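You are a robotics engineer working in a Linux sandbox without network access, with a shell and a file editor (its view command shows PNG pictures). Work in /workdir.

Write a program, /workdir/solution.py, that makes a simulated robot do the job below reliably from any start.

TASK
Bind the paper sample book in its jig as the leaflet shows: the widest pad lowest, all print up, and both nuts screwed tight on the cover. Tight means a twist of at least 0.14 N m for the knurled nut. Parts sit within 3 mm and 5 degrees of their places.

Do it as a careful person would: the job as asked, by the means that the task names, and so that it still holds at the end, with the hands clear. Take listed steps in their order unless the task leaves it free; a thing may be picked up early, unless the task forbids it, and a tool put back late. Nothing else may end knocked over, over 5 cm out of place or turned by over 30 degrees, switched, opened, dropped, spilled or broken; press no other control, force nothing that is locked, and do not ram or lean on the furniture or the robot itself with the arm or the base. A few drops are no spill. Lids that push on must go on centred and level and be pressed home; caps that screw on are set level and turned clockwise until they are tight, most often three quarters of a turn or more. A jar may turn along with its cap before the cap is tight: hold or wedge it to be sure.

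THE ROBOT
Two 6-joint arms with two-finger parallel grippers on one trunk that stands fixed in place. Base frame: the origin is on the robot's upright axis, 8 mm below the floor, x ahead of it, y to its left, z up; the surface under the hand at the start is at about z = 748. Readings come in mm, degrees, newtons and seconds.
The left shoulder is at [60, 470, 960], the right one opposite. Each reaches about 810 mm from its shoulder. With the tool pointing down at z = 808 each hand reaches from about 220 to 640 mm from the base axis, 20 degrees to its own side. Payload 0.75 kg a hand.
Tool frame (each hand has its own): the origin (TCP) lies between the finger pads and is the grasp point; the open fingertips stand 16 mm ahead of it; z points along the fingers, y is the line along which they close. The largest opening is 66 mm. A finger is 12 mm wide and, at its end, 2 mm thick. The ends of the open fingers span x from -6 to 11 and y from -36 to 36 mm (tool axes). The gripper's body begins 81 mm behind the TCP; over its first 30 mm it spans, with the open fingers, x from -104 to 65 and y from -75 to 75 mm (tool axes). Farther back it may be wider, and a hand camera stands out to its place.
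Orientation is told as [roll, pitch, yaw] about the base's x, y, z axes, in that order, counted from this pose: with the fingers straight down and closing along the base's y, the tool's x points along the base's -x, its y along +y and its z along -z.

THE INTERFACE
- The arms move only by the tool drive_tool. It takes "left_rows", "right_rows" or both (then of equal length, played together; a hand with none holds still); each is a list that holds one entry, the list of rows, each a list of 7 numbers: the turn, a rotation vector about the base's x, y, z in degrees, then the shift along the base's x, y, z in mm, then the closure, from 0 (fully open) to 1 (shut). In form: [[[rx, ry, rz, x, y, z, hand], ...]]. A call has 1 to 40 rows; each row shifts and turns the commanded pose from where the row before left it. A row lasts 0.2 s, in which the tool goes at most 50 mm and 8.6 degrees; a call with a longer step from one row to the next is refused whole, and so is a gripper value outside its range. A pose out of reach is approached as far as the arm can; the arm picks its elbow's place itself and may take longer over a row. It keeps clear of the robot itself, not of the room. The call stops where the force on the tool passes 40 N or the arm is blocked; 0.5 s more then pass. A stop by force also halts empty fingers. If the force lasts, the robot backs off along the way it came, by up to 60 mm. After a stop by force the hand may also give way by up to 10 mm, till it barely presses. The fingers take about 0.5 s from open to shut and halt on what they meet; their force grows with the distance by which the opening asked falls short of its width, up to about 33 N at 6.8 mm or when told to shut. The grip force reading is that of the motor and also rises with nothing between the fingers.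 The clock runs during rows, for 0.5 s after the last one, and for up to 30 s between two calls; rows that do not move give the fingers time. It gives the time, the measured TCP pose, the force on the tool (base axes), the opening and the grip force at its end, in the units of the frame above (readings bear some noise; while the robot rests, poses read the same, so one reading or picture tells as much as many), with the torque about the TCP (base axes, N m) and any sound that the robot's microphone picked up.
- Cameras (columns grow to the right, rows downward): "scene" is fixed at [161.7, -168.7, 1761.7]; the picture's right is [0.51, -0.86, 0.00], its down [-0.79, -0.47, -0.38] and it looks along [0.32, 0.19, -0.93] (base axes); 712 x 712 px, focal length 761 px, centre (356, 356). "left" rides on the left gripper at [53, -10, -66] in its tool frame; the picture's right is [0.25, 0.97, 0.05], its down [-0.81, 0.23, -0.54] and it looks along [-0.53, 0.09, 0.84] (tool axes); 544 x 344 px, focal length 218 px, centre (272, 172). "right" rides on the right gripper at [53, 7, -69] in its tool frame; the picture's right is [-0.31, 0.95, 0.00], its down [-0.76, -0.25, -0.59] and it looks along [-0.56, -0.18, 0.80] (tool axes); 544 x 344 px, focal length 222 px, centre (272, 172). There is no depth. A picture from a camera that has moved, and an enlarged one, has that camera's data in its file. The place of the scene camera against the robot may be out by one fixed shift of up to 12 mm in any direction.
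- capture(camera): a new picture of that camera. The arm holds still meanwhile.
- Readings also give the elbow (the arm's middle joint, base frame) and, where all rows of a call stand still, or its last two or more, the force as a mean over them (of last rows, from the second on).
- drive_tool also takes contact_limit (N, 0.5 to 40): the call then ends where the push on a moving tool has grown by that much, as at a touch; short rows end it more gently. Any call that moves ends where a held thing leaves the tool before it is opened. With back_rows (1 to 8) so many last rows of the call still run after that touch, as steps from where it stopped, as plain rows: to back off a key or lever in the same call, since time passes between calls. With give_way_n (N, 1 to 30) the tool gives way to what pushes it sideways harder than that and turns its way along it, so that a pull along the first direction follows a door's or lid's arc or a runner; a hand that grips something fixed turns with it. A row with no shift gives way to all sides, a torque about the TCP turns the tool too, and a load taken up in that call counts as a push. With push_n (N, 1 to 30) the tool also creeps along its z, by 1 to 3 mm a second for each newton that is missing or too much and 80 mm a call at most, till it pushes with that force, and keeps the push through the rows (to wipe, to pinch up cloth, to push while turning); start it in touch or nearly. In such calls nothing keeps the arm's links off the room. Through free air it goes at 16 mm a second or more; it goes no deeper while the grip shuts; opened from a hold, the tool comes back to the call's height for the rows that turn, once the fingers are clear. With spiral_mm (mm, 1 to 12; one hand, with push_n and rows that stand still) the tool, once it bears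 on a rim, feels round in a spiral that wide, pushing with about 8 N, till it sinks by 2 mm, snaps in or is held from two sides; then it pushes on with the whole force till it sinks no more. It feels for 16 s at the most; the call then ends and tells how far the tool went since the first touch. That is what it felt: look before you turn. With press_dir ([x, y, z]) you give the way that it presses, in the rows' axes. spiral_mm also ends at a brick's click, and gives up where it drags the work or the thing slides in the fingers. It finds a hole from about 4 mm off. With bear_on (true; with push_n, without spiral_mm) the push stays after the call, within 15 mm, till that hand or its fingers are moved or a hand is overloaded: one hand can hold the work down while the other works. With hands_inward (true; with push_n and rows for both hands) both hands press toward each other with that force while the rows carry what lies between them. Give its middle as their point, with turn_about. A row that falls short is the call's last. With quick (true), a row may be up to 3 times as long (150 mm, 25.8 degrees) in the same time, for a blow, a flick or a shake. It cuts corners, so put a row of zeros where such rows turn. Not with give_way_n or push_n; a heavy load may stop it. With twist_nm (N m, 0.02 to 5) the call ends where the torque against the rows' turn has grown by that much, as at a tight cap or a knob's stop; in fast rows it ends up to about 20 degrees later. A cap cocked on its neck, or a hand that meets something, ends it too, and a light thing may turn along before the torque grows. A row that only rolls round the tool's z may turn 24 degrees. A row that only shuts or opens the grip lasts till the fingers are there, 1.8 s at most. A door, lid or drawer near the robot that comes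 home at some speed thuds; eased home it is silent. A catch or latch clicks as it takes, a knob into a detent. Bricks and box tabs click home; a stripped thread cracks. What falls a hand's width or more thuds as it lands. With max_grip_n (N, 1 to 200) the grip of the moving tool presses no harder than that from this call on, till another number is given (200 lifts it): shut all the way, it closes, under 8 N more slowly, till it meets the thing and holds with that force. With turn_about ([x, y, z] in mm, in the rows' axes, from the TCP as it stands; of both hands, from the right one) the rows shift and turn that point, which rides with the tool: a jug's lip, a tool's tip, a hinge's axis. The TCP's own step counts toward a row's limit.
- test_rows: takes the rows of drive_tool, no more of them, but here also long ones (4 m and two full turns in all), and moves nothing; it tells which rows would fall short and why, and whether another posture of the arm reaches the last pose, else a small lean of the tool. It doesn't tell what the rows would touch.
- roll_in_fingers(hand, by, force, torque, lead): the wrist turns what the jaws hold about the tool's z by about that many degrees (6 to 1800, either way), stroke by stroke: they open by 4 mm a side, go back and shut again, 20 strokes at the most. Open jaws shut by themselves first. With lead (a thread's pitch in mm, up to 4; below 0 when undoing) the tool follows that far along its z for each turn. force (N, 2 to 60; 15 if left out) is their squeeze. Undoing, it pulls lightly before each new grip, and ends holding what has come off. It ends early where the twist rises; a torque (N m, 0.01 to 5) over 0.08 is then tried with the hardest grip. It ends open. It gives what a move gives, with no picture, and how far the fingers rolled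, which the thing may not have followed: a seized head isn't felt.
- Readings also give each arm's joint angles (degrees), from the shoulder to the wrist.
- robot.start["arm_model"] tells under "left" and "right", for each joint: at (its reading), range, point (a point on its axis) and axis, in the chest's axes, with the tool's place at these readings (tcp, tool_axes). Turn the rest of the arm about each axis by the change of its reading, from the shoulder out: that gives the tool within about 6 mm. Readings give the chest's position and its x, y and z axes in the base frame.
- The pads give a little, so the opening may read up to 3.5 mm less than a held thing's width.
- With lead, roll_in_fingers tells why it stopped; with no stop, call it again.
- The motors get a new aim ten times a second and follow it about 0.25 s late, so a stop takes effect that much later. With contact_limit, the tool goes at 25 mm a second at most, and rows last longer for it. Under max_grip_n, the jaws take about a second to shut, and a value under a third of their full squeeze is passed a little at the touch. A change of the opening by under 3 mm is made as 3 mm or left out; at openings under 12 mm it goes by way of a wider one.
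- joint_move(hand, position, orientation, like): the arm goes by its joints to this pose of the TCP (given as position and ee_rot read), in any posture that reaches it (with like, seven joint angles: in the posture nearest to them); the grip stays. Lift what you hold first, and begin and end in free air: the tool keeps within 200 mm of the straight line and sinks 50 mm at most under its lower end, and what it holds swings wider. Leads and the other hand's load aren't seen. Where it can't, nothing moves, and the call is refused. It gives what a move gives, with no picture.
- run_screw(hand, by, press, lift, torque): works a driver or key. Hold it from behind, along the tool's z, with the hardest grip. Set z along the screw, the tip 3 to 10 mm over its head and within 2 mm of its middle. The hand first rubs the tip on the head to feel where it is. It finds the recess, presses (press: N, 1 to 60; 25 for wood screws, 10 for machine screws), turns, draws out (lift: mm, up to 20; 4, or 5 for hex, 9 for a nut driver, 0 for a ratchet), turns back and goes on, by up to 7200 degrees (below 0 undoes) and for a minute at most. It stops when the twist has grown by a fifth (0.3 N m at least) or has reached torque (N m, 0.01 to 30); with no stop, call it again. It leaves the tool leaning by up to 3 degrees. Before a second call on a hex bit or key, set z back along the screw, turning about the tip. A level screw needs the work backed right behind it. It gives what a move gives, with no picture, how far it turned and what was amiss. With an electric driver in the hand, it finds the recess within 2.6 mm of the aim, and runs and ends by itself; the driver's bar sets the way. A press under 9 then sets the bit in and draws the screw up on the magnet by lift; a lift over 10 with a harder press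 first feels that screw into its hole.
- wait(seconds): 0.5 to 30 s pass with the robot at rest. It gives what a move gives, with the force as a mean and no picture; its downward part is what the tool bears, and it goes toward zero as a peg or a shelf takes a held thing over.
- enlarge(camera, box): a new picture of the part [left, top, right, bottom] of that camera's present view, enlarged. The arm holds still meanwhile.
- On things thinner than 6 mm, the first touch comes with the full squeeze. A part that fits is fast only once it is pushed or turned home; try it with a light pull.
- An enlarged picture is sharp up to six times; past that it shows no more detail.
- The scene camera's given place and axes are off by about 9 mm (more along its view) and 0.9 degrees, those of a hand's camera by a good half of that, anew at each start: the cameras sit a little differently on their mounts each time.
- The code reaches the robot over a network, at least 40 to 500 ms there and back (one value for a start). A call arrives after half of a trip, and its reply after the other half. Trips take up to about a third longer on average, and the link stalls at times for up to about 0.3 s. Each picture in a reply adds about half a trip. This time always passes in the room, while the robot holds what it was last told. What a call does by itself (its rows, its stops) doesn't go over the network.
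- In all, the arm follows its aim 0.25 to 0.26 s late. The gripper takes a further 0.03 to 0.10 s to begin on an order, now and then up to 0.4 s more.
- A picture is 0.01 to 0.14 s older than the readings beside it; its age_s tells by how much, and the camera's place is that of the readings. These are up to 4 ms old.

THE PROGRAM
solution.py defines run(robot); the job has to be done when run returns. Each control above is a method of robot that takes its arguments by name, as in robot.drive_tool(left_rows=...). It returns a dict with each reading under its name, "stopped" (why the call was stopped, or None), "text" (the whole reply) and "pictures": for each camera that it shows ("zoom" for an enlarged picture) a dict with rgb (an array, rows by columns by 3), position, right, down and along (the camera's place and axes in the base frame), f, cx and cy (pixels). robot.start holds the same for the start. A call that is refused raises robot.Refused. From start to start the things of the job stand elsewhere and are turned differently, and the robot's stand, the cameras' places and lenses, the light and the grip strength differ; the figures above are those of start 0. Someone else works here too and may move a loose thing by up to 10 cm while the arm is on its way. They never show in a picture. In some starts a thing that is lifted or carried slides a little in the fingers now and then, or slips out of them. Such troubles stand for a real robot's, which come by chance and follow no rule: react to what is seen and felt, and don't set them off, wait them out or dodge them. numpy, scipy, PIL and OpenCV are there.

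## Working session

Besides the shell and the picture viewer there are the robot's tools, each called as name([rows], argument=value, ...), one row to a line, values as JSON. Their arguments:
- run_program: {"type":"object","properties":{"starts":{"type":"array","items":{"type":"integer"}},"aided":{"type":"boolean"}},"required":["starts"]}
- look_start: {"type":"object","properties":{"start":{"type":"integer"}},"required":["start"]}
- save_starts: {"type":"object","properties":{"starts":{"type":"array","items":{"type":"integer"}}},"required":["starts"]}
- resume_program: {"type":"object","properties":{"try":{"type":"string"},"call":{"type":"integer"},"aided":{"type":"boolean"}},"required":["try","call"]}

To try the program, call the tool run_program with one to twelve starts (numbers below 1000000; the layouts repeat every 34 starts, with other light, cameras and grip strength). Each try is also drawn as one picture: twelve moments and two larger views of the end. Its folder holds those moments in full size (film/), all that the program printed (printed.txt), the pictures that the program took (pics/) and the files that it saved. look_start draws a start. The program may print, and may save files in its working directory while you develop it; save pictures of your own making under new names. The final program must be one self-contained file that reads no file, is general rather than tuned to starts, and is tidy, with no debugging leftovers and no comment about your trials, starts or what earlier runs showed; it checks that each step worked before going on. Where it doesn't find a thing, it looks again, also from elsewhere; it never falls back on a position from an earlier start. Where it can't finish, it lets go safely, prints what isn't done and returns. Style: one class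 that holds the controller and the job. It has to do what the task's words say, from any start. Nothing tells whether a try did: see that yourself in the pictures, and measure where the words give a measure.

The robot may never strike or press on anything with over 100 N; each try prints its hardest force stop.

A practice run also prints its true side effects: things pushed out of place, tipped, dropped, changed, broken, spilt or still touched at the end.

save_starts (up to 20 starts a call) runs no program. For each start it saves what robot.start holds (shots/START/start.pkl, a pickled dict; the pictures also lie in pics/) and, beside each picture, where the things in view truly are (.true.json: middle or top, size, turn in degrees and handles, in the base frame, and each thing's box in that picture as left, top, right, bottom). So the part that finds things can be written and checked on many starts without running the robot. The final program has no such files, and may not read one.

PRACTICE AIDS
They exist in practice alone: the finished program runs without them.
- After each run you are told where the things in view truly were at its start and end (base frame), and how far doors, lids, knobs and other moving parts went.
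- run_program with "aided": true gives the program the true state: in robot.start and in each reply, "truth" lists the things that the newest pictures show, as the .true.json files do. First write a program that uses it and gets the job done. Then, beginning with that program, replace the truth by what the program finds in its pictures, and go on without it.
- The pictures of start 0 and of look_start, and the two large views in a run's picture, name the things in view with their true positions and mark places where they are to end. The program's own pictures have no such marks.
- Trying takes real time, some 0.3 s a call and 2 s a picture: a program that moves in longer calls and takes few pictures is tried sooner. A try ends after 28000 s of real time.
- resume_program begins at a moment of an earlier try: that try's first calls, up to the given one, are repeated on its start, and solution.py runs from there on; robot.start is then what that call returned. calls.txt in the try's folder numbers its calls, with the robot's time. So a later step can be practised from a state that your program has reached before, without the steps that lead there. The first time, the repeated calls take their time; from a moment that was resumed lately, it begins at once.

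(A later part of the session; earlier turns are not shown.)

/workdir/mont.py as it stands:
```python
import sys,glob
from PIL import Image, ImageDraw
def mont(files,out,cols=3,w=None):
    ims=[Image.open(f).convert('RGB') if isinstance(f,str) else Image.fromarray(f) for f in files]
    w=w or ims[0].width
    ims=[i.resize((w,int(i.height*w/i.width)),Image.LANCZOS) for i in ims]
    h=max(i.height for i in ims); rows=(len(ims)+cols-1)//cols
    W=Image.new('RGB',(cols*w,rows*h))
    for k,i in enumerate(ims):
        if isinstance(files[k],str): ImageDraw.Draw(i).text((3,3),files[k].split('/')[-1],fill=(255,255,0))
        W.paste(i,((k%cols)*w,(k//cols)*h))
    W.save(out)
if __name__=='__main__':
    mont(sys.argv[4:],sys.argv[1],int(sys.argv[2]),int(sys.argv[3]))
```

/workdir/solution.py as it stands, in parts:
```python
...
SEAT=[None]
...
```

```bash
cd /workdir; python3 summ.py 037
```

```text
0 | bl r10 e16 s18 | gr l20 e19 s31 | ye l-25 e15 s14 | pi r20 np e20 s4 | da r15 np e18 s6 | br r25 e25 t18/0 pk25 OK | br r12 e38 t9/0 pk24 OK [997 1958s] en
1 | bl r10 np e17 s34 | gr l20 np e16 s15 | ye l25 np e15 s29 | pi r20 np e33 s7 | da l30 !!382 np np e5LOST | br r22 !!526 e116 NOSEAT@540 | br r22 np e29 NOSEAT@597 SURVEY@667 SURVEY@737 [800 1163s] en
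2 | bl r20* | bl r5 e16 s19 | gr l10 np e13 s20 | ye l-5* | ye r15 np e16 s19 | pi r5 np e16 s16 | da l25 np e18 s23 | br r22 e27 !!596 NOSEAT@602 t5/0 [604 937s] end
4 | bl r10 np e19 s20 | gr l5 np e20 s14 | ye l20 np e19 s13 | pi r15 np e15 s18 | da l20 e21 s5 | br r18 e24 t10/0 pk31 OK | br r20 e23 t10/0 pk24 OK [940 1828s] en
9 | bl l-35 DRAWN@102 | bl r20 np e16 s19 | gr l-35 DRAWN@191 | gr l25 np e28 s512 | ye l15 e16 s12 | pi r20 np e14 s9 | da l20 e19 s25 | br l28 e31 t10/0 pk23 OK | br r20 e38 t19/1 pk24 OK [1648 2576s] e
14 | bl r15* MISS@91 | bl r25* | bl l5 np e45 s22 | gr l0 e15 s20 | ye l10 np e15 s12 | pi l20 e17 s8 | da r30* | da l15 e30 s5 | br r25* | br l20 e27 t8/0 pk26 OK | br r30 np e90 NOSEAT@928 t5/0 [929 1641s] en
15 [52 100s] end 
27 | bl r0 e18 s27 | gr l-35 DRAWN@180 | gr l25 np e18 s16 | ye r10 e32 s57 | pi r5 e16 s9 | da l30 e13 s12 | br r18 e36 t9/0 pk26 OK | br r12 e29 t9/0 pk26 OK [996 1913s] en
28 | bl r20 np e15 s32 | gr l15 e15 s18 | ye l15 e15 s13 | pi r-20 np e16 s14 | da l-15 e14 s5 | br l30 e26 t12/0 pk24 OK | br r38 e26 t24/0 pk20 OK [1138 2094s] e
29 | bl r30 e16 s24 | gr l25 np e30 s18 | ye l-35 DRAWN@248 | ye l30 np e16 s15 | pi r20 np e20 s8 | da l30 np e18 s5 | br r32 e26 t19/0 pk26 OK | br r20 e30 t17/0 pk23 OK [1134 1918s] e
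30 | bl r-15 e14 s19 | gr l5* | gr r30 np e16 s16 | ye l0* | ye r30 np e17 s15 | pi r25* | pi r30 np e14 s9 | da r15* !!423 | da r30 np e18 s0 | br r38 !!493 MISS@496 | br r38 e27 t25/0 pk23 OK | br r20 !!929 MISS@932 | br r22 e28 NOSEAT@1174 t10/0 [1175 1868s] e
31 | bl r5 e20 s28 | gr l30 np e16 s23 | ye l25* | ye r10 e47 s28 | pi r10 e18 s17 | da l40 MISS@441 | da l30 np e19 s66 | br r20 e26 t14/0 pk24 OK | br r12 e24 t8/0 pk24 OK [1118 1809s] e
```

```bash
cd /workdir
awk '/PLAN dark/{on=1} on{print} /ADDED dark/{exit}' runs/037_start1/log.txt | sed -E 's/ +/ /g' | cut -c1-170; echo; cat runs/037_start15/log.txt | cut -c1-150; python3 mont.py pics/a.png 3 500 runs/037_start15/f*.jpg
```

```text
[364 532s] PLAN dark [601.1 219. 734.66 -0.65 0.56 -90.43] left lean 30 e -9 flip 0 cost 0.84 direct
[367 537s] fit 135 pick share 0.90 hits 115 moved [-0.25 -0.05 -0.18 1.15 -0.6 0.23]
[369 539s] fit 136 pick share 0.72 hits 84 moved [ 0.44 0.18 -0.27 -0.19 1.35 -0.27]
[380 552s] fit 137 measure_held share 0.91 hits 80 moved [-0.05 -0.21 -0.04 0.28 -0.4 0.24]
[380 552s] fit 138 measure_held share 0.91 hits 80 moved [-0.05 -0.21 -0.05 0.26 -0.4 0.24]
[380 552s] PICK dark True 28.5 [ 1.55 -0.21 -0.66 0.5 -0.55 0.82]
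 !! 382 drive_tool stopped in row 7 (left hand): the held thing left the tool; the commanded pose is now the measured one []
[382 555s] holes [-135.53 70.3 -1.94 -135.57 72.2 -3.89] lag2 0.25 Fz 1.0 follow
[383 555s] POST None
[384 555s] POST None
[384 555s] POSTS [0. 0. 0. 0. 0. 0.]
[385 559s] holes [-1.33 4.98 32.66 -1.33 5.28 33.1 ] lag2 -0.89 Fz -0.6 follow
[385 559s] ENGAGED False
[394 569s] fit 141 check_seat share 0.68 hits 173 moved [-0.75 1.34 -3.44 -0.97 -0.03 0.17]
[394 569s] SEAT dark [-0.82 1.38 -3.5 -0.97 -0.03 0.16]
[394 569s] ADDED dark

[45 87s]   fit 13 sight_jig share 0.10 hits 6 moved [ 5.19 -2.29 -5.88  0.83 -0.38  1.76]
[51 94s] WITHDRAW
[52 100s] end cpu 5
```

View /workdir/pics/a.png

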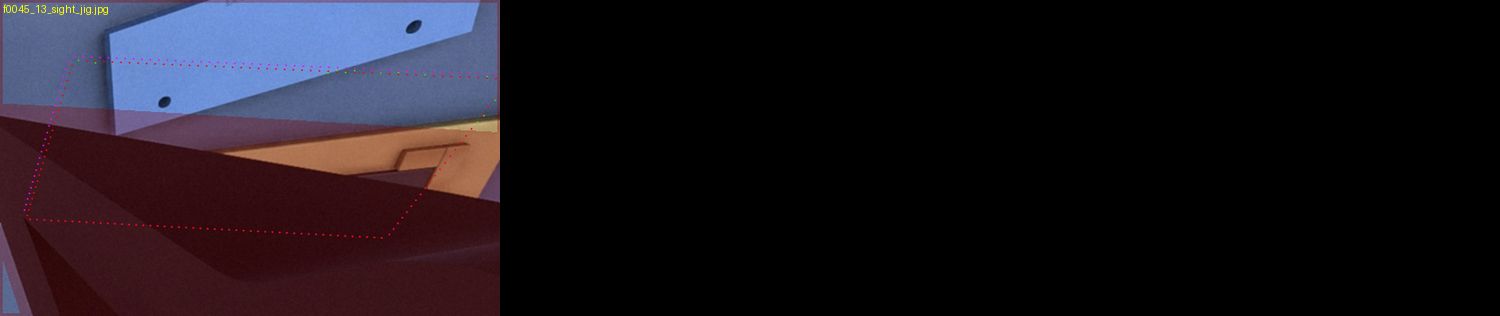

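```bash
cd /workdir && for r in 2 14 30; do echo "=== $r"; grep -E "TURN|SEAT brass|!!|FASTENED" runs/037_start$r/log.txt | tail -$([ $r = 30 ] && echo 13 || echo 8) | sed -E 's/ +/ /g' | cut -c1-420; done
```

```text
=== 2
[516 756s] SEAT brass [ 0.16 0.69 5.66 -0.84 -0.21 0.04]
[540 807s] TURN l lean 10 n 31 step 9 T 0 -2 2 -0 | [-0.5 0.5 -3.4 F9 T0.02] [-0.8 1.4 -3.4 F4 T0.00] [0.4 1.3 -4.0 F7 T-0.02] [1.2 1.2 -4.1 F6 T0.02] [1.2 0.9 -4.0 F6 T-0.00] [-0.1 2.9 -7.4 F0 T-0.00]
[555 837s] TURN l lean 10 n 31 step 9 T -2 -5 2 5 | [-1.7 0.1 0.3 F4 T0.00] [-1.2 1.1 -0.1 F1 T-0.02] [-0.2 2.1 -0.0 F4 T-0.05] [1.9 1.6 -0.2 F3 T0.02] [2.3 0.9 -0.6 F4 T0.05] [3.8 -1.1 6.2 F-1 T0.00]
[570 865s] TURN l lean 10 n 31 step 9 T -3 -4 1 4 | [0.6 0.6 -0.3 F8 T-0.01] [-0.3 0.5 -0.3 F1 T-0.03] [-0.5 0.4 -0.5 F2 T-0.04] [-0.2 0.6 -0.5 F3 T0.01] [-0.4 0.6 -0.6 F4 T0.04] [-0.6 1.5 -1.7 F-2 T0.01]
[583 891s] TURN l lean 10 n 31 step 9 T -4 8 3 1 | [-0.4 -0.3 -2.3 F2 T0.02] [-1.1 0.1 -2.6 F1 T-0.04] [-1.0 0.3 -2.9 F3 T0.08] [-0.8 0.9 -3.0 F2 T0.03] [0.4 0.8 -3.1 F3 T0.01] [0.5 2.6 -5.8 F1 T-0.02]
[595 916s] TURN l lean 10 n 31 step 9 T -0 3 3 -1 | [-1.2 0.7 -0.2 F-0 T-0.01] [-0.8 0.7 -0.7 F2 T-0.00] [-0.2 0.8 -1.0 F4 T0.03] [0.6 0.7 -0.8 F2 T0.03] [1.3 0.4 -0.8 F2 T-0.01] [3.6 0.6 7.6 F1 T-0.01]
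 !! 596 drive_tool None ['left hand out of reach, approached as far as the arm can: row 3 (row 3: joint 2 at its end (1 is at the shoulder); short by 13.0 mm and 3.0 degrees)']
[602 925s] SEAT brass None
=== 14
[747 1326s] FASTENED -55.0
[866 1505s] SEAT brass [ 0.08 0.13 4.48 0.38 -2.01 -0.03]
[885 1546s] TURN l lean 20 n 26 step 9 T 1 -4 | [-0.4 1.7 -1.1 F1 T0.02] [0.1 2.9 -1.3 F3 T0.01] [3.6 4.2 -1.1 F9 T-0.03] [4.6 4.1 -1.9 F2 T0.03]
[894 1565s] TURN l lean 20 n 26 step 9 T -2 4 | [0.2 -0.7 0.9 F3 T0.01] [0.8 3.6 -0.2 F1 T-0.02] [3.4 4.8 0.2 F9 T0.04] [3.3 4.2 0.2 F2 T-0.00]
[904 1586s] TURN l lean 20 n 26 step 9 T 0 -1 | [-0.2 -1.5 -1.1 F4 T0.01] [1.4 4.3 -1.4 F3 T0.00] [4.4 4.7 -1.3 F8 T-0.01] [5.2 4.4 -1.4 F2 T0.03]
[912 1602s] TURN l lean 20 n 26 step 9 T -0 | [0.2 -0.5 -1.3 F8 T0.03] [0.9 4.5 -1.0 F3 T-0.00] [0.8 4.7 -1.7 F-1 T-0.02]
[920 1618s] TURN l lean 20 n 26 step 9 T -2 0 | [-1.2 -1.1 -1.4 F1 T-0.01] [0.3 3.3 -1.9 F2 T-0.02] [4.9 5.5 -2.1 F8 T0.00] [5.1 4.3 -4.1 F1 T0.04]
[928 1635s] SEAT brass None
=== 30
[990 1554s] SEAT brass [-0.42 1.05 0.01 -0.72 0.32 -0.02]
[1011 1589s] TURN r lean 25 n 26 step 3 T -0 1 1 -3 2 -1 -1 7 6 | [0.2 1.5 -0.4 F2 T0.03] [-0.4 0.5 -0.3 F1 T-0.00] [-0.6 0.3 -0.2 F-0 T0.01] [-0.3 0.2 -0.3 F-1 T0.01] [-0.1 -0.0 -0.6 F3 T-0.03] [0.3 -0.3 -0.8 F6 T0.02] [0.1 -0.7 -0.8 F6 T-0.01] [0.4 -1.0 -0.9 F6 T-0.01] [0.4 -1.3 -1.1 F7 T0.06] [0.4 -1.2 -1.0 F7 T0.06] [-1.5 0.0 -6.3 F-0 T0.01]
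[1029 1618s] TURN r lean 25 n 26 step 3 T -7 -5 4 1 -1 4 4 2 7 | [-1.0 -1.4 -3.6 F2 T-0.01] [-1.0 -1.3 -3.8 F4 T-0.07] [-0.9 -1.2 -3.8 F4 T-0.05] [-0.5 -1.2 -3.7 F4 T0.04] [0.2 -0.2 -4.4 F8 T0.01] [-0.1 -0.2 -4.5 F9 T-0.01] [0.3 -0.1 -4.6 F10 T0.04] [0.4 0.0 -4.8 F10 T0.03] [0.2 0.2 -4.7 F10 T0.02] [0.5 0.4 -4.7 F10 T0.06] [-0.2 0.5 -6.2 F2 T0.04]
[1046 1646s] TURN r lean 25 n 26 step 3 T -1 -2 -6 2 1 -2 2 7 5 | [1.5 0.1 -1.7 F2 T0.01] [-0.4 -1.0 -2.3 F0 T-0.01] [-0.1 -0.8 -2.1 F2 T-0.01] [-0.4 -1.0 -2.2 F2 T-0.06] [0.1 -0.7 -2.7 F6 T0.02] [0.2 -0.5 -2.9 F8 T0.01] [0.2 -0.2 -2.9 F9 T-0.02] [0.1 0.1 -2.8 F10 T0.02] [0.4 0.5 -3.1 F10 T0.07] [0.4 0.5 -3.2 F11 T0.04] [-0.7 1.8 -5.6 F2 T-0.02]
[1061 1672s] TURN r lean 25 n 26 step 3 T -6 -10 5 -1 -1 2 0 6 2 | [0.4 -1.0 -2.3 F2 T-0.02] [0.3 -1.5 -3.0 F5 T-0.05] [-0.1 -1.4 -2.8 F2 T-0.09] [-0.4 -1.2 -2.8 F3 T0.05] [0.2 -0.8 -3.1 F6 T-0.01] [-0.3 -0.4 -3.4 F10 T-0.01] [-0.0 -0.1 -3.7 F11 T0.02] [0.1 0.3 -4.0 F11 T0.00] [-0.2 0.4 -3.8 F10 T0.06] [0.2 0.7 -3.9 F10 T0.02] [0.0 1.6 -6.5 F5 T0.04]
[1076 1698s] TURN r lean 25 n 26 step 3 T -8 -3 4 1 -3 5 6 6 3 | [-0.5 -1.6 -4.1 F8 T0.00] [-0.9 -1.8 -4.1 F3 T-0.08] [-0.5 -1.7 -4.1 F4 T-0.03] [0.2 -1.2 -4.2 F4 T0.04] [-0.2 -0.8 -4.6 F6 T0.01] [-0.3 -0.5 -4.9 F10 T-0.03] [0.2 -0.2 -4.9 F11 T0.05] [-0.2 -0.2 -5.2 F11 T0.06] [-0.1 0.8 -5.1 F12 T0.05] [0.0 0.9 -5.2 F12 T0.03] [0.2 1.6 -6.8 F8 T0.07]
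[1083 1708s] SEAT brass [-0.5 1.34 -0.88 1.42 2.01 0. ]
[1100 1739s] TURN r lean 25 n 26 step 3 T -8 -4 0 -1 -5 -0 6 8 1 | [-1.1 -0.7 -0.5 F2 T-0.04] [-1.2 -1.2 -0.8 F2 T-0.08] [-1.0 -1.2 -0.7 F1 T-0.04] [-0.1 -0.8 -0.8 F2 T0.00] [0.2 -0.3 -0.9 F5 T-0.01] [0.2 -0.4 -1.1 F7 T-0.04] [-0.0 -0.1 -1.2 F7 T-0.00] [-0.3 0.2 -1.2 F7 T0.05] [-0.3 0.5 -1.2 F7 T0.07] [0.3 0.2 -1.5 F7 T0.01] [-0.5 1.1 -3.8 F0 T-0.03]
[1118 1768s] TURN r lean 25 n 26 step 3 T -2 -5 -0 2 0 2 0 5 3 | [0.3 -0.3 -1.1 F3 T0.01] [-0.7 -1.5 -1.3 F3 T-0.02] [-1.0 -1.4 -1.3 F2 T-0.05] [-1.1 -1.2 -1.5 F2 T-0.00] [0.2 -0.3 -1.8 F5 T0.02] [-0.2 -0.1 -2.0 F8 T0.00] [-0.1 0.1 -2.3 F8 T0.02] [0.1 -0.1 -2.2 F9 T0.00] [0.3 0.3 -2.3 F10 T0.04] [0.3 0.4 -2.3 F9 T0.02] [-0.7 1.1 -5.7 F1 T0.02]
[1134 1795s] TURN r lean 25 n 26 step 3 T -7 -2 -1 -1 1 5 9 -4 1 | [0.3 -0.2 -1.7 F2 T-0.03] [-0.5 -1.0 -1.9 F2 T-0.06] [-0.2 -1.0 -1.9 F2 T-0.02] [0.1 -0.9 -1.8 F3 T-0.01] [-0.3 -0.8 -2.3 F5 T-0.01] [-0.1 -0.6 -2.4 F8 T0.01] [0.1 -0.4 -2.5 F8 T0.04] [0.1 0.0 -2.7 F7 T0.08] [0.2 0.3 -2.6 F9 T-0.03] [0.1 0.3 -2.6 F9 T0.01] [-0.3 0.7 -6.1 F7 T0.03]
[1151 1824s] TURN r lean 25 n 26 step 3 T -9 -7 -2 -2 -2 0 -4 2 5 | [0.4 0.2 0.5 F2 T0.05] [-0.3 -1.0 0.6 F4 T-0.08] [-0.1 -0.9 0.6 F2 T-0.06] [-0.3 -0.7 0.3 F2 T-0.02] [0.2 -0.9 -0.1 F6 T-0.02] [0.2 -0.5 0.0 F8 T-0.01] [0.1 -0.3 -0.2 F7 T0.00] [0.0 -0.1 -0.2 F7 T-0.04] [0.2 0.2 -0.4 F9 T0.02] [0.2 0.3 -0.3 F7 T0.04] [-2.0 0.2 -5.3 F1 T0.01]
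[1167 1851s] TURN r lean 25 n 26 step 3 T -10 -5 -2 -0 5 1 -0 4 3 | [-0.6 -0.3 -0.9 F5 T-0.00] [-0.7 -0.7 -1.1 F3 T-0.09] [-0.8 -0.8 -1.1 F4 T-0.04] [-0.9 -1.0 -1.4 F4 T-0.02] [-0.6 -0.3 -1.8 F6 T-0.00] [-0.2 -0.1 -2.1 F8 T0.04] [0.3 -0.1 -2.0 F10 T0.01] [0.2 0.2 -2.1 F10 T-0.00] [0.2 0.2 -2.4 F10 T0.04] [0.6 0.5 -2.3 F12 T0.03] [1.4 1.4 -6.0 F9 T0.11]
[1174 1861s] SEAT brass None
```

```bash
cd /workdir && python3 mont.py pics/a.png 1 1100 $(for r in 2 14 30; do ls runs/037_start$r/f*check_seat.jpg | tail -1; done)
```

```text
(no output)
```

View /workdir/pics/a.png

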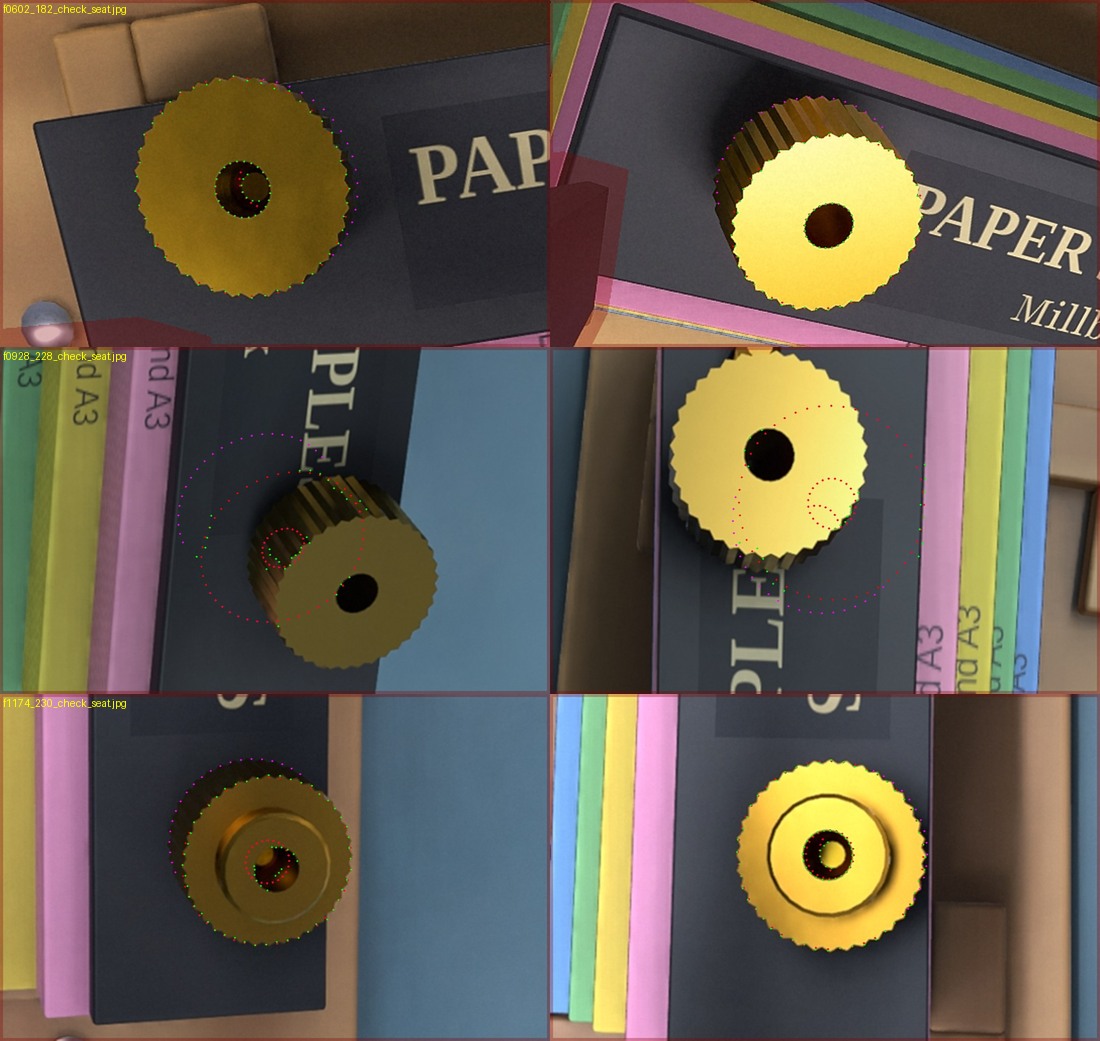

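```bash
cd /workdir; wc -l src/*; cat build.sh; cat src/a_head.py
```

```text
  125 src/a_head.py
  226 src/b_arm.py
  199 src/c_see.py
   87 src/d_fit.py
  130 src/dev.txt
  153 src/e_cal.py
  244 src/f_pick.py
  229 src/g_bind.py
   36 src/h_job.py
 1429 total
#!/bin/bash
# build.sh [main file]: core.py = final program; solution.py = core + practice hooks + main
cd /workdir; cat src/[a-z]_*.py > core.py
if [ -n "$1" ]; then cat core.py src/dev.txt "$1" > solution.py; else cp core.py solution.py; fi
python3 -c "import ast;ast.parse(open('solution.py').read())"
"""Binds the paper sample book: four pads and the cover go over the posts, two nuts hold them.

The arms' readings are off by degrees, so each arm is first calibrated against the jig with its own
camera. Things are found by colour and measured by fitting their edges. Poses are 4 x 4 matrices;
lengths are in mm and angles in degrees.
"""
from functools import partial
from itertools import product
from types import SimpleNamespace as Record

import cv2
import numpy as np
from numpy.linalg import inv, norm
from scipy import ndimage
from scipy.spatial.transform import Rotation

X, Y, Z = np.eye(3)

# The arm.
UPPER_ARM, ELBOW_OFFSET, FOREARM, HAND = 300.0, 60.0, 300.0, 199.7
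JOINT_LOW = np.array([-103, -83, 18, -153, 12, -174])
JOINT_HIGH = np.array([103, 69.5, 168, 153, 125, 174])
JOINT_MARGIN = np.array([3, 1.5, 12, 3, 3, 3])
PARKED = np.array([-10.0, -25, 105, 0, 95, 0])
FULL_OPENING = 66.0
FRICTION = 2.5  # The upward force that a freely sinking hand reads.
FINGERTIP = np.array([3.4, 0, 16])
# By how much a joint's reading passes its command when it has turned backward, and forward.
TRAIL = np.array([[0.2, 2.9, 0.8, 0.2, 0.25, 0.15], [-0.15, 0.25, 0.05, -0.2, -0.25, -0.15]])
STIFFNESS = np.array([750, 4600, 4000, 180, 650, 180])  # N mm for each degree.
# The front upper edge of the robot's beam (x, z), and balls in the tool's frame that have to keep off it.
BEAM, BALLS, BALL_RADII = np.array([154, 834]), np.array([[-87, 0, -130], [0, 0, -71]]), np.array([60, 100])
# How far the joints' readings, the arm's base and the camera's mount may be off.
CALIBRATION_DOUBT = np.array([[1, 1, 1, 2, 2, 2], [1, 1, 1, 0.1, 0.1, 0.1], [0.8, 0.8, 1, 0.3, 0.3, 0.2]])

# The things at full size; their common scale is measured. A thing's frame lies in the middle of its
# lower face, x along it and y toward the edge with the holes. The jig's lies in its upper face.
PLATE = (230.0, 100.0, 8.0)
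BOARD = (160.0, 56.0, 4.0)
POST_X, POST_Y, POST_TOP, POST_RADIUS, CHAMFER, COVER_TOP = 55.0, 17.0, 56.0, 2.5, 1.0, 48.0
HOLE_INSET, HOLE_RADIUS, NUT_BORE, NUT_HEAD = 11.0, 3.25, 2.8, 10.0
SIZES = {"blue": (160.0, 56.0, 10.0), "green": (160.0, 50.0, 10.0), "yellow": (160.0, 44.0, 10.0),
         "pink": (160.0, 38.0, 10.0), "dark": (160.0, 32.0, 4.0), "brass": (22.0, 22.0, 14.0)}
NAMES = {"blue": "blue pad", "green": "green pad", "yellow": "yellow pad", "pink": "pink pad",
         "dark": "front cover", "brass": "nut"}
LEAFLET_LEAN = 30.0
# How far the table reaches before the jig, and how near the wall may be behind it.
TABLE_FRONT, WALL = 195.0, 338.0

PITCH, YAW_STEP = 0.8, 5
TOUCH = 4.0  # N; enough to tell that a thing has landed.
PRESS = 4.5  # N; it keeps the book down in the jig while a nut is turned.
# The nuts need 0.14 N m; the wrist's friction adds about 0.03 to a reading.
SEATING_TWIST, FIRM_TWIST, FIRM_READINGS = 0.11, 0.185, 6
CARRY_HEIGHT, DRAW, REGRASP_COST = 45.0, 45.0, 2.0

# Redness, yellowness and lightness against the table's (logarithms), and how much each may differ.
TINTS = {"table": ((0, 0, -0.1), (0.07, 0.09, 0.22)),
         "blue": ((-0.08, -0.11, 0.32), (0.11, 0.18, 0.16)),
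         "green": ((-0.18, 0.36, 0.23), (0.11, 0.15, 0.30)),
         "yellow": ((0.19, 0.95, 0.36), (0.10, 0.28, 0.25)),
         "pink": ((0.45, 0.24, 0.39), (0.16, 0.15, 0.30)),
         "dark": ((0.13, 0.20, -0.62), (0.10, 0.12, 0.30)),
         "brass": ((0.33, 1.25, -0.35), (0.15, 0.42, 0.6)),
         "wood": ((0.37, 0.72, 0.02), (0.14, 0.25, 0.30)),
         "white": ((0.15, 0.25, 0.68), (0.12, 0.15, 0.28))}

# The map of the table: its first cell, its cells' size and their number.
MAP_ORIGIN, MAP_CELL, MAP_SHAPE = np.array([130.0, -620.0]), 2.0, (360, 620)
UNSEEN = 9.0
FAINT = (0.12, 0.35)


def pose(shift=(0, 0, 0), turn=(0, 0, 0)):
    """The pose with this origin and this rotation vector."""
    matrix = np.eye(4)
    matrix[:3, :3] = cv2.Rodrigues(np.radians(np.asarray(turn, float)))[0]
    matrix[:3, 3] = shift
    return matrix


def turned(axis, angle):
    return pose(turn=axis * angle)


def from_vector(vector):
    return pose(vector[:3], vector[3:])


def to_vector(matrix):
    return np.r_[matrix[:3, 3], Rotation.from_matrix(matrix[:3, :3]).as_rotvec(degrees=True)]


def apply(matrix, points):
    return np.asarray(points) @ matrix[:3, :3].T + matrix[:3, 3]


def unit(vectors):
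    return vectors / np.maximum(norm(vectors, axis=-1, keepdims=True), 1e-9)


def grid(*axes):
    return np.array(list(product(*axes)), float)


def edge(start, end, inward, count, side=(0, 0, 0)):
    """Samples of an edge, each four points: on it, along it, inside it, and at its side's foot."""
    points = np.linspace(start, end, count)
    along = 0.1 * unit(points[-1] - points[0])
    return np.stack([points, points + along, points + inward, points + side], 1)


# In the tool's frame: corners around one shut finger, and points on the gripper's body and the wrist.
FINGER = np.vstack([grid((-2.5, 9.5), (-1, 3.5), (17,)), grid((-17, 18.5), (3, 21), (-25,)),
                    grid((-28, 29), (6, 34), (-58,)), grid((-28, 29), (6, 34), (-80,))])
BODY = np.vstack([grid(np.linspace(-28, 28, 5), np.linspace(-68, 68, 9), (-58,)),
                  grid((-30, 0, 30), np.linspace(-75, 75, 11), (-81, -130)),
                  grid((40, 52, 65), np.linspace(-40, 40, 7), (-66, -100)),
                  grid(np.linspace(-104, -40, 6), np.linspace(-32, 32, 6), (-97,)),
                  grid((-120,), (-32, 0, 32), (-123, -145)), grid((-45, 45), (-45, 45), (-170, -230))])


class BookBinder:
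    """Controls both arms and does the job."""
```

```bash
cd /workdir; cat src/b_arm.py
```

```text
    def __init__(self, robot):
        self.robot = robot
        self.arms = [self.new_arm("left", -1), self.new_arm("right", 1)]
        self.scale = 0.96
        self.table = 742.0
        self.jig = self.leaflet = None
        self.sightings = []
        self.cast = np.zeros(3)
        self.stack = BOARD[2]
        self.map = np.full(MAP_SHAPE + (3,), UNSEEN, np.float32)
        self.cells = MAP_ORIGIN + MAP_CELL * np.moveaxis(np.indices(MAP_SHAPE), 0, -1)

    def new_arm(self, name, side):
        start = self.robot.start
        picture = start["pictures"][name]
        arm = Record(name=name, side=side, shoulder=np.array([60.0, -470 * side, 960]),
                     offsets=np.zeros(6), base=np.eye(4), mount_error=np.eye(4), finger_fit=np.eye(4),
                     mount=inv(self.read_pose(start, name)) @ self.picture_pose(picture),
                     closure=0.0, parked=False, held=None, table_tint=None)
        self.read(arm, start)
        arm.command = arm.joints - TRAIL.mean(0)
        arm.wide = self.new_view(arm, picture)
        return arm

    # ---- The arms' geometry ----

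    @staticmethod
    def read_pose(reply, name):
        tool = pose(reply[name + "_position"])
        tool[:3, :3] = Rotation.from_euler("xyz", reply[name + "_ee_rot"], degrees=True).as_matrix()
        return tool @ turned(Y, 180)

    def read(self, arm, reply):
        tool = self.read_pose(reply, arm.name)
        arm.joints, arm.opening = self.inverse(arm, tool), reply[arm.name + "_opening"]
        arm.force, arm.torque = reply[arm.name + "_force"][2], -tool[:3, 2] @ reply[arm.name + "_torque"]

    @staticmethod
    def forward(arm, joints):
        """The tool's pose as the robot reckons it from these joint angles."""
        waist, shoulder, elbow, forearm, wrist, roll = joints
        return (pose(arm.shoulder, Z * arm.side * waist) @ turned(Y, shoulder)
                @ pose((ELBOW_OFFSET, 0, UPPER_ARM), Y * (elbow - 90))
                @ pose(X * FOREARM, X * arm.side * forearm) @ turned(Y, wrist)
                @ turned(X, arm.side * roll) @ pose(X * HAND, Y * 90))

    @staticmethod
    def inverse(arm, tool):
        """Undoes forward; for a pose out of reach the elbow comes out straight."""
        wrist = tool[:3, 3] - HAND * tool[:3, 2] - arm.shoulder
        span, upper = norm(wrist), np.hypot(UPPER_ARM, ELBOW_OFFSET)
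        crook = np.arctan2(ELBOW_OFFSET, UPPER_ARM)
        bend, lift = np.arccos(np.clip([(span ** 2 - upper ** 2 - FOREARM ** 2) / (2 * upper * FOREARM),
                                        (span ** 2 + upper ** 2 - FOREARM ** 2) / (2 * upper * span)], -1, 1))
        waist, shoulder, elbow = np.degrees([np.arctan2(wrist[1], wrist[0]),
                                             np.arccos(wrist[2] / span) - lift - crook, bend + crook])
        rest = turned(Y, 90 - shoulder - elbow) @ turned(Z, -waist) @ tool
        return np.r_[arm.side * waist, shoulder, elbow,
                     np.degrees([arm.side * np.arctan2(rest[1, 2], -rest[2, 2]), np.arccos(rest[0, 2]),
                                 arm.side * np.arctan2(rest[0, 1], -rest[0, 0])])]

    def tool(self, arm, joints=None):
        """The tool's true pose at these readings, or now."""
        return arm.base @ self.forward(arm, (arm.joints if joints is None else joints) + arm.offsets)

    def solve(self, arm, tool):
        """The readings at which the tool truly has this pose."""
        return self.inverse(arm, inv(arm.base) @ tool) - arm.offsets

    def give(self, arm, joints):
        """By how much the joints' commands must lie ahead for the tool to press straight down with 1 N."""
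        levers = [(self.tool(arm, joints + turn) - self.tool(arm, joints))[2, 3] for turn in np.eye(6)]
        return -np.degrees(levers) / STIFFNESS

    def strain(self, arm, tool):
        """A cost that grows toward the joints' limits and the robot's body and is infinite past them."""
        joints = self.solve(arm, tool)
        room = (np.minimum(joints - JOINT_LOW, JOINT_HIGH - joints) - JOINT_MARGIN) / [5, 5, 10, 20, 8, 5]
        if room.min() > 0 and tool[0, 3] < 400:
            balls = apply(self.forward(arm, joints), BALLS)[:, ::2]
            room = np.r_[room, (norm(np.maximum(balls - BEAM, 0), axis=1) - BALL_RADII) / 8]
        return np.exp(-room).sum() if room.min() > 0 else np.inf

    # ---- Keeping clear ----

    def clearance(self, points):
        """How far the points keep above the table's things, and how far from the leaflet and the wall."""
        level = np.where(np.abs(points[:, 1]) > 520, 125.0, 22.0)
        if self.jig is not None:
            local = apply(inv(self.jig), points) / self.scale
            on_book = (np.abs(local[:, :2]) < (86, 34)).all(1)
            at_post = np.hypot(np.abs(local[:, 0]) - POST_X, local[:, 1] - POST_Y) < 14
            level[on_book] = (PLATE[2] + np.minimum(max(self.stack, 12), 70 + 1.6 * local[on_book, 1])) * self.scale
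            level[at_post] = (PLATE[2] + POST_TOP + 6) * self.scale
        return (points[:, 2] - self.table - level).min(), self.back_gap(points).min()

    def back_gap(self, points):
        if self.leaflet is None:
            return 545 + 0.55 * (points[:, 2] - self.table) - points[:, 0]
        across, back, up = apply(inv(self.leaflet.pose), points).T
        lean = np.radians(LEAFLET_LEAN)
        gap = np.max([np.abs(across) - self.leaflet.width / 2, up - self.leaflet.height,
                      up * np.sin(lean) - back * np.cos(lean)], 0)
        return np.minimum(gap, WALL - apply(inv(self.jig), points)[:, 1])

    def route(self, arm, start, goal, height):
        """Joint angles from start to goal that keep the hand and its load over height and off the leaflet."""
        tips = grid((-1, 10), (-36, 36), (16,))
        if arm.held:
            tips = np.vstack([tips, apply(arm.held.pose, self.outline(arm.held.kind))])
        count = int(np.abs((goal - start) / [4, 4, 5, 6, 6, 7]).max()) + 3
        tools = [self.tool(arm, joints) for joints in np.linspace(start, goal, count)]
        needs = np.zeros((count, 3))
        for need, tool in zip(needs, tools):
            body, ends = apply(tool, BODY), apply(tool, tips)
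            need[2] = max(0, self.table + height - ends[:, 2].min(), 15 - self.clearance(body)[0],
                          12 - self.clearance(ends)[0])
            while need[0] < 250 and self.back_gap(np.vstack([body, ends]) + need * [-1, 0, 1]).min() < 15:
                need[0] += 5
        apart = np.abs(np.subtract.outer(np.arange(count), np.arange(count)))
        needs = (needs[None] - 12 * np.maximum(apart - 1, 0)[..., None]).max(1) * [-1, 0, 1]
        path = [self.solve(arm, pose(need) @ tool) for need, tool in zip(needs, tools)]
        path = np.unwrap([start] + path, period=360, axis=0)[1:]
        return list(np.clip(path, JOINT_LOW + JOINT_MARGIN - 3, JOINT_HIGH)) + [goal]

    # ---- Moving ----

    def drive(self, arm, commands, speed=220.0, **options):
        """Sends the arm through these joint commands; tells whether nothing stopped it."""
        rows, joints, ahead = [], arm.command, list(commands)[::-1]
        while ahead:
            start, end = self.forward(arm, joints), self.forward(arm, ahead[-1])
            turn, shift = to_vector(end @ inv(start))[3:], end[:3, 3] - start[:3, 3]
            count = np.ceil(max(norm(shift) / (0.2 * speed), norm(turn) / 8.4))
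            if count > 1:
                ahead.append(joints + (ahead[-1] - joints) / count)
            else:
                joints = ahead.pop()
                rows.append((np.r_[turn, shift, arm.closure].tolist(), joints))
        rows += [([0.0] * 6 + [arm.closure], joints)] * 2
        for first in range(0, len(rows), 40):
            batch, steps = zip(*rows[first:first + 40])
            reply = self.robot.drive_tool(**{arm.name + "_rows": [list(batch)]}, **options)
            self.read(arm, reply)
            arm.command = steps[-1]
            if reply["stopped"] or "out of reach" in reply["text"]:
                arm.command = arm.joints - TRAIL[1]
                return False
        return True

    def follow(self, arm, path, press=0.0, **options):
        """Leads the readings along a path, commanding each joint ahead by as much as it trails or gives."""
        path = np.array(path)
        forward = 0.5 + 0.5 * np.clip(np.diff([arm.joints, *path], axis=0) / 0.15, -1, 1)
        if press:
            forward[:, 1] = np.minimum(2 * forward[:, 1], 1)
        trail = (1 - forward) * TRAIL[0] + forward * TRAIL[1]
        if press:
            return self.drive(arm, path - trail + [press * self.give(arm, joints) for joints in path], **options)
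        free = self.drive(arm, [arm.joints - 0.7 * trail[0] - 0.3 * TRAIL.mean(0), *(path - trail)], **options)
        arm.command = (arm.command + self.slack_command(arm)) / 2
        return free

    @staticmethod
    def slack_command(arm):
        """The command nearest to the present one that leaves a free arm at its readings."""
        return np.clip(arm.command, arm.joints - TRAIL[0], arm.joints - TRAIL[1])

    def line(self, arm, goal, speed=100.0, **options):
        """Moves the tool straight to a pose."""
        start = self.tool(arm)
        change = to_vector(inv(start) @ goal)
        count = int(max(norm(change[:3]) / 20, norm(change[3:]) / 6)) + 1
        path = [self.solve(arm, start @ from_vector(change * (k + 1) / count)) for k in range(count)]
        path = np.unwrap([arm.joints] + path, period=360, axis=0)[1:]
        return self.follow(arm, np.clip(path, JOINT_LOW, JOINT_HIGH), speed=speed, **options)

    def nudge(self, arm, goal, shift):
        """Shifts the tool a little, and most of the way back to the vertical through a pose."""
        level = pose(Z * (self.tool(arm) - goal)[2, 3]) @ goal
        here, ahead = self.solve(arm, level), self.solve(arm, pose(shift) @ level)
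        command = arm.command + ahead - here + 0.65 * (here - arm.joints)
        if ahead[1] > here[1]:
            command[1] = max(command[1], min(ahead[1], arm.joints[1] + 0.3) - 3 * TRAIL[1, 1])
        return self.drive(arm, [command])

    def lower(self, arm, goal, step=3.0, press=5.0):
        """Goes on down to a pose in steps that undo the drift; gives the height that is left.

        It ends early where the tool presses with about that force, or falls far behind its command.
        A soft arm that presses down also pushes outward, so a stalled tool is braced against that.
        """
        height, behind, brace, braced = (self.tool(arm) - goal)[2, 3], 0.0, 0.0, 0.0
        while height > 0.5 and behind < 3 * press and (behind < 2 or arm.force < FRICTION + press):
            down = min(step / 2 if brace else step, height + 1)
            sway = (self.tool(arm, arm.joints + self.give(arm, arm.joints)) - self.tool(arm))[:2, 3]
            free = self.nudge(arm, goal, np.r_[(brace - braced) * sway, -down])
            height, before = (self.tool(arm) - goal)[2, 3], height
            behind = max(0.0, behind + 0.8 * down + height - before) if free else np.inf
            stalled = before - height < down / 2 and arm.force > FRICTION + 1
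            brace, braced = stalled * (arm.force - FRICTION + 1), brace
        return height

    def travel(self, arm, goal, height=90.0):
        """Moves the tool through free air to a pose, once the other arm is out of the way."""
        for other in self.arms:
            if other is not arm:
                self.park(other)
        arm.parked = False
        return self.cross(arm, self.solve(arm, goal), height)

    def cross(self, arm, joints, height):
        return self.follow(arm, self.route(arm, arm.joints, joints, height))

    def park(self, arm):
        if not arm.parked:
            arm.parked = self.cross(arm, PARKED, 160.0) or self.cross(arm, PARKED, 160.0)

    def relax(self, arm):
        """Takes back the part of the command that only presses."""
        self.drive(arm, [(3 * self.slack_command(arm) + arm.joints - TRAIL.mean(0)) / 4])

    def spread(self, arm, opening):
        arm.closure = float(np.clip(1 - opening / FULL_OPENING, 0, 1))
        self.drive(arm, [])
```

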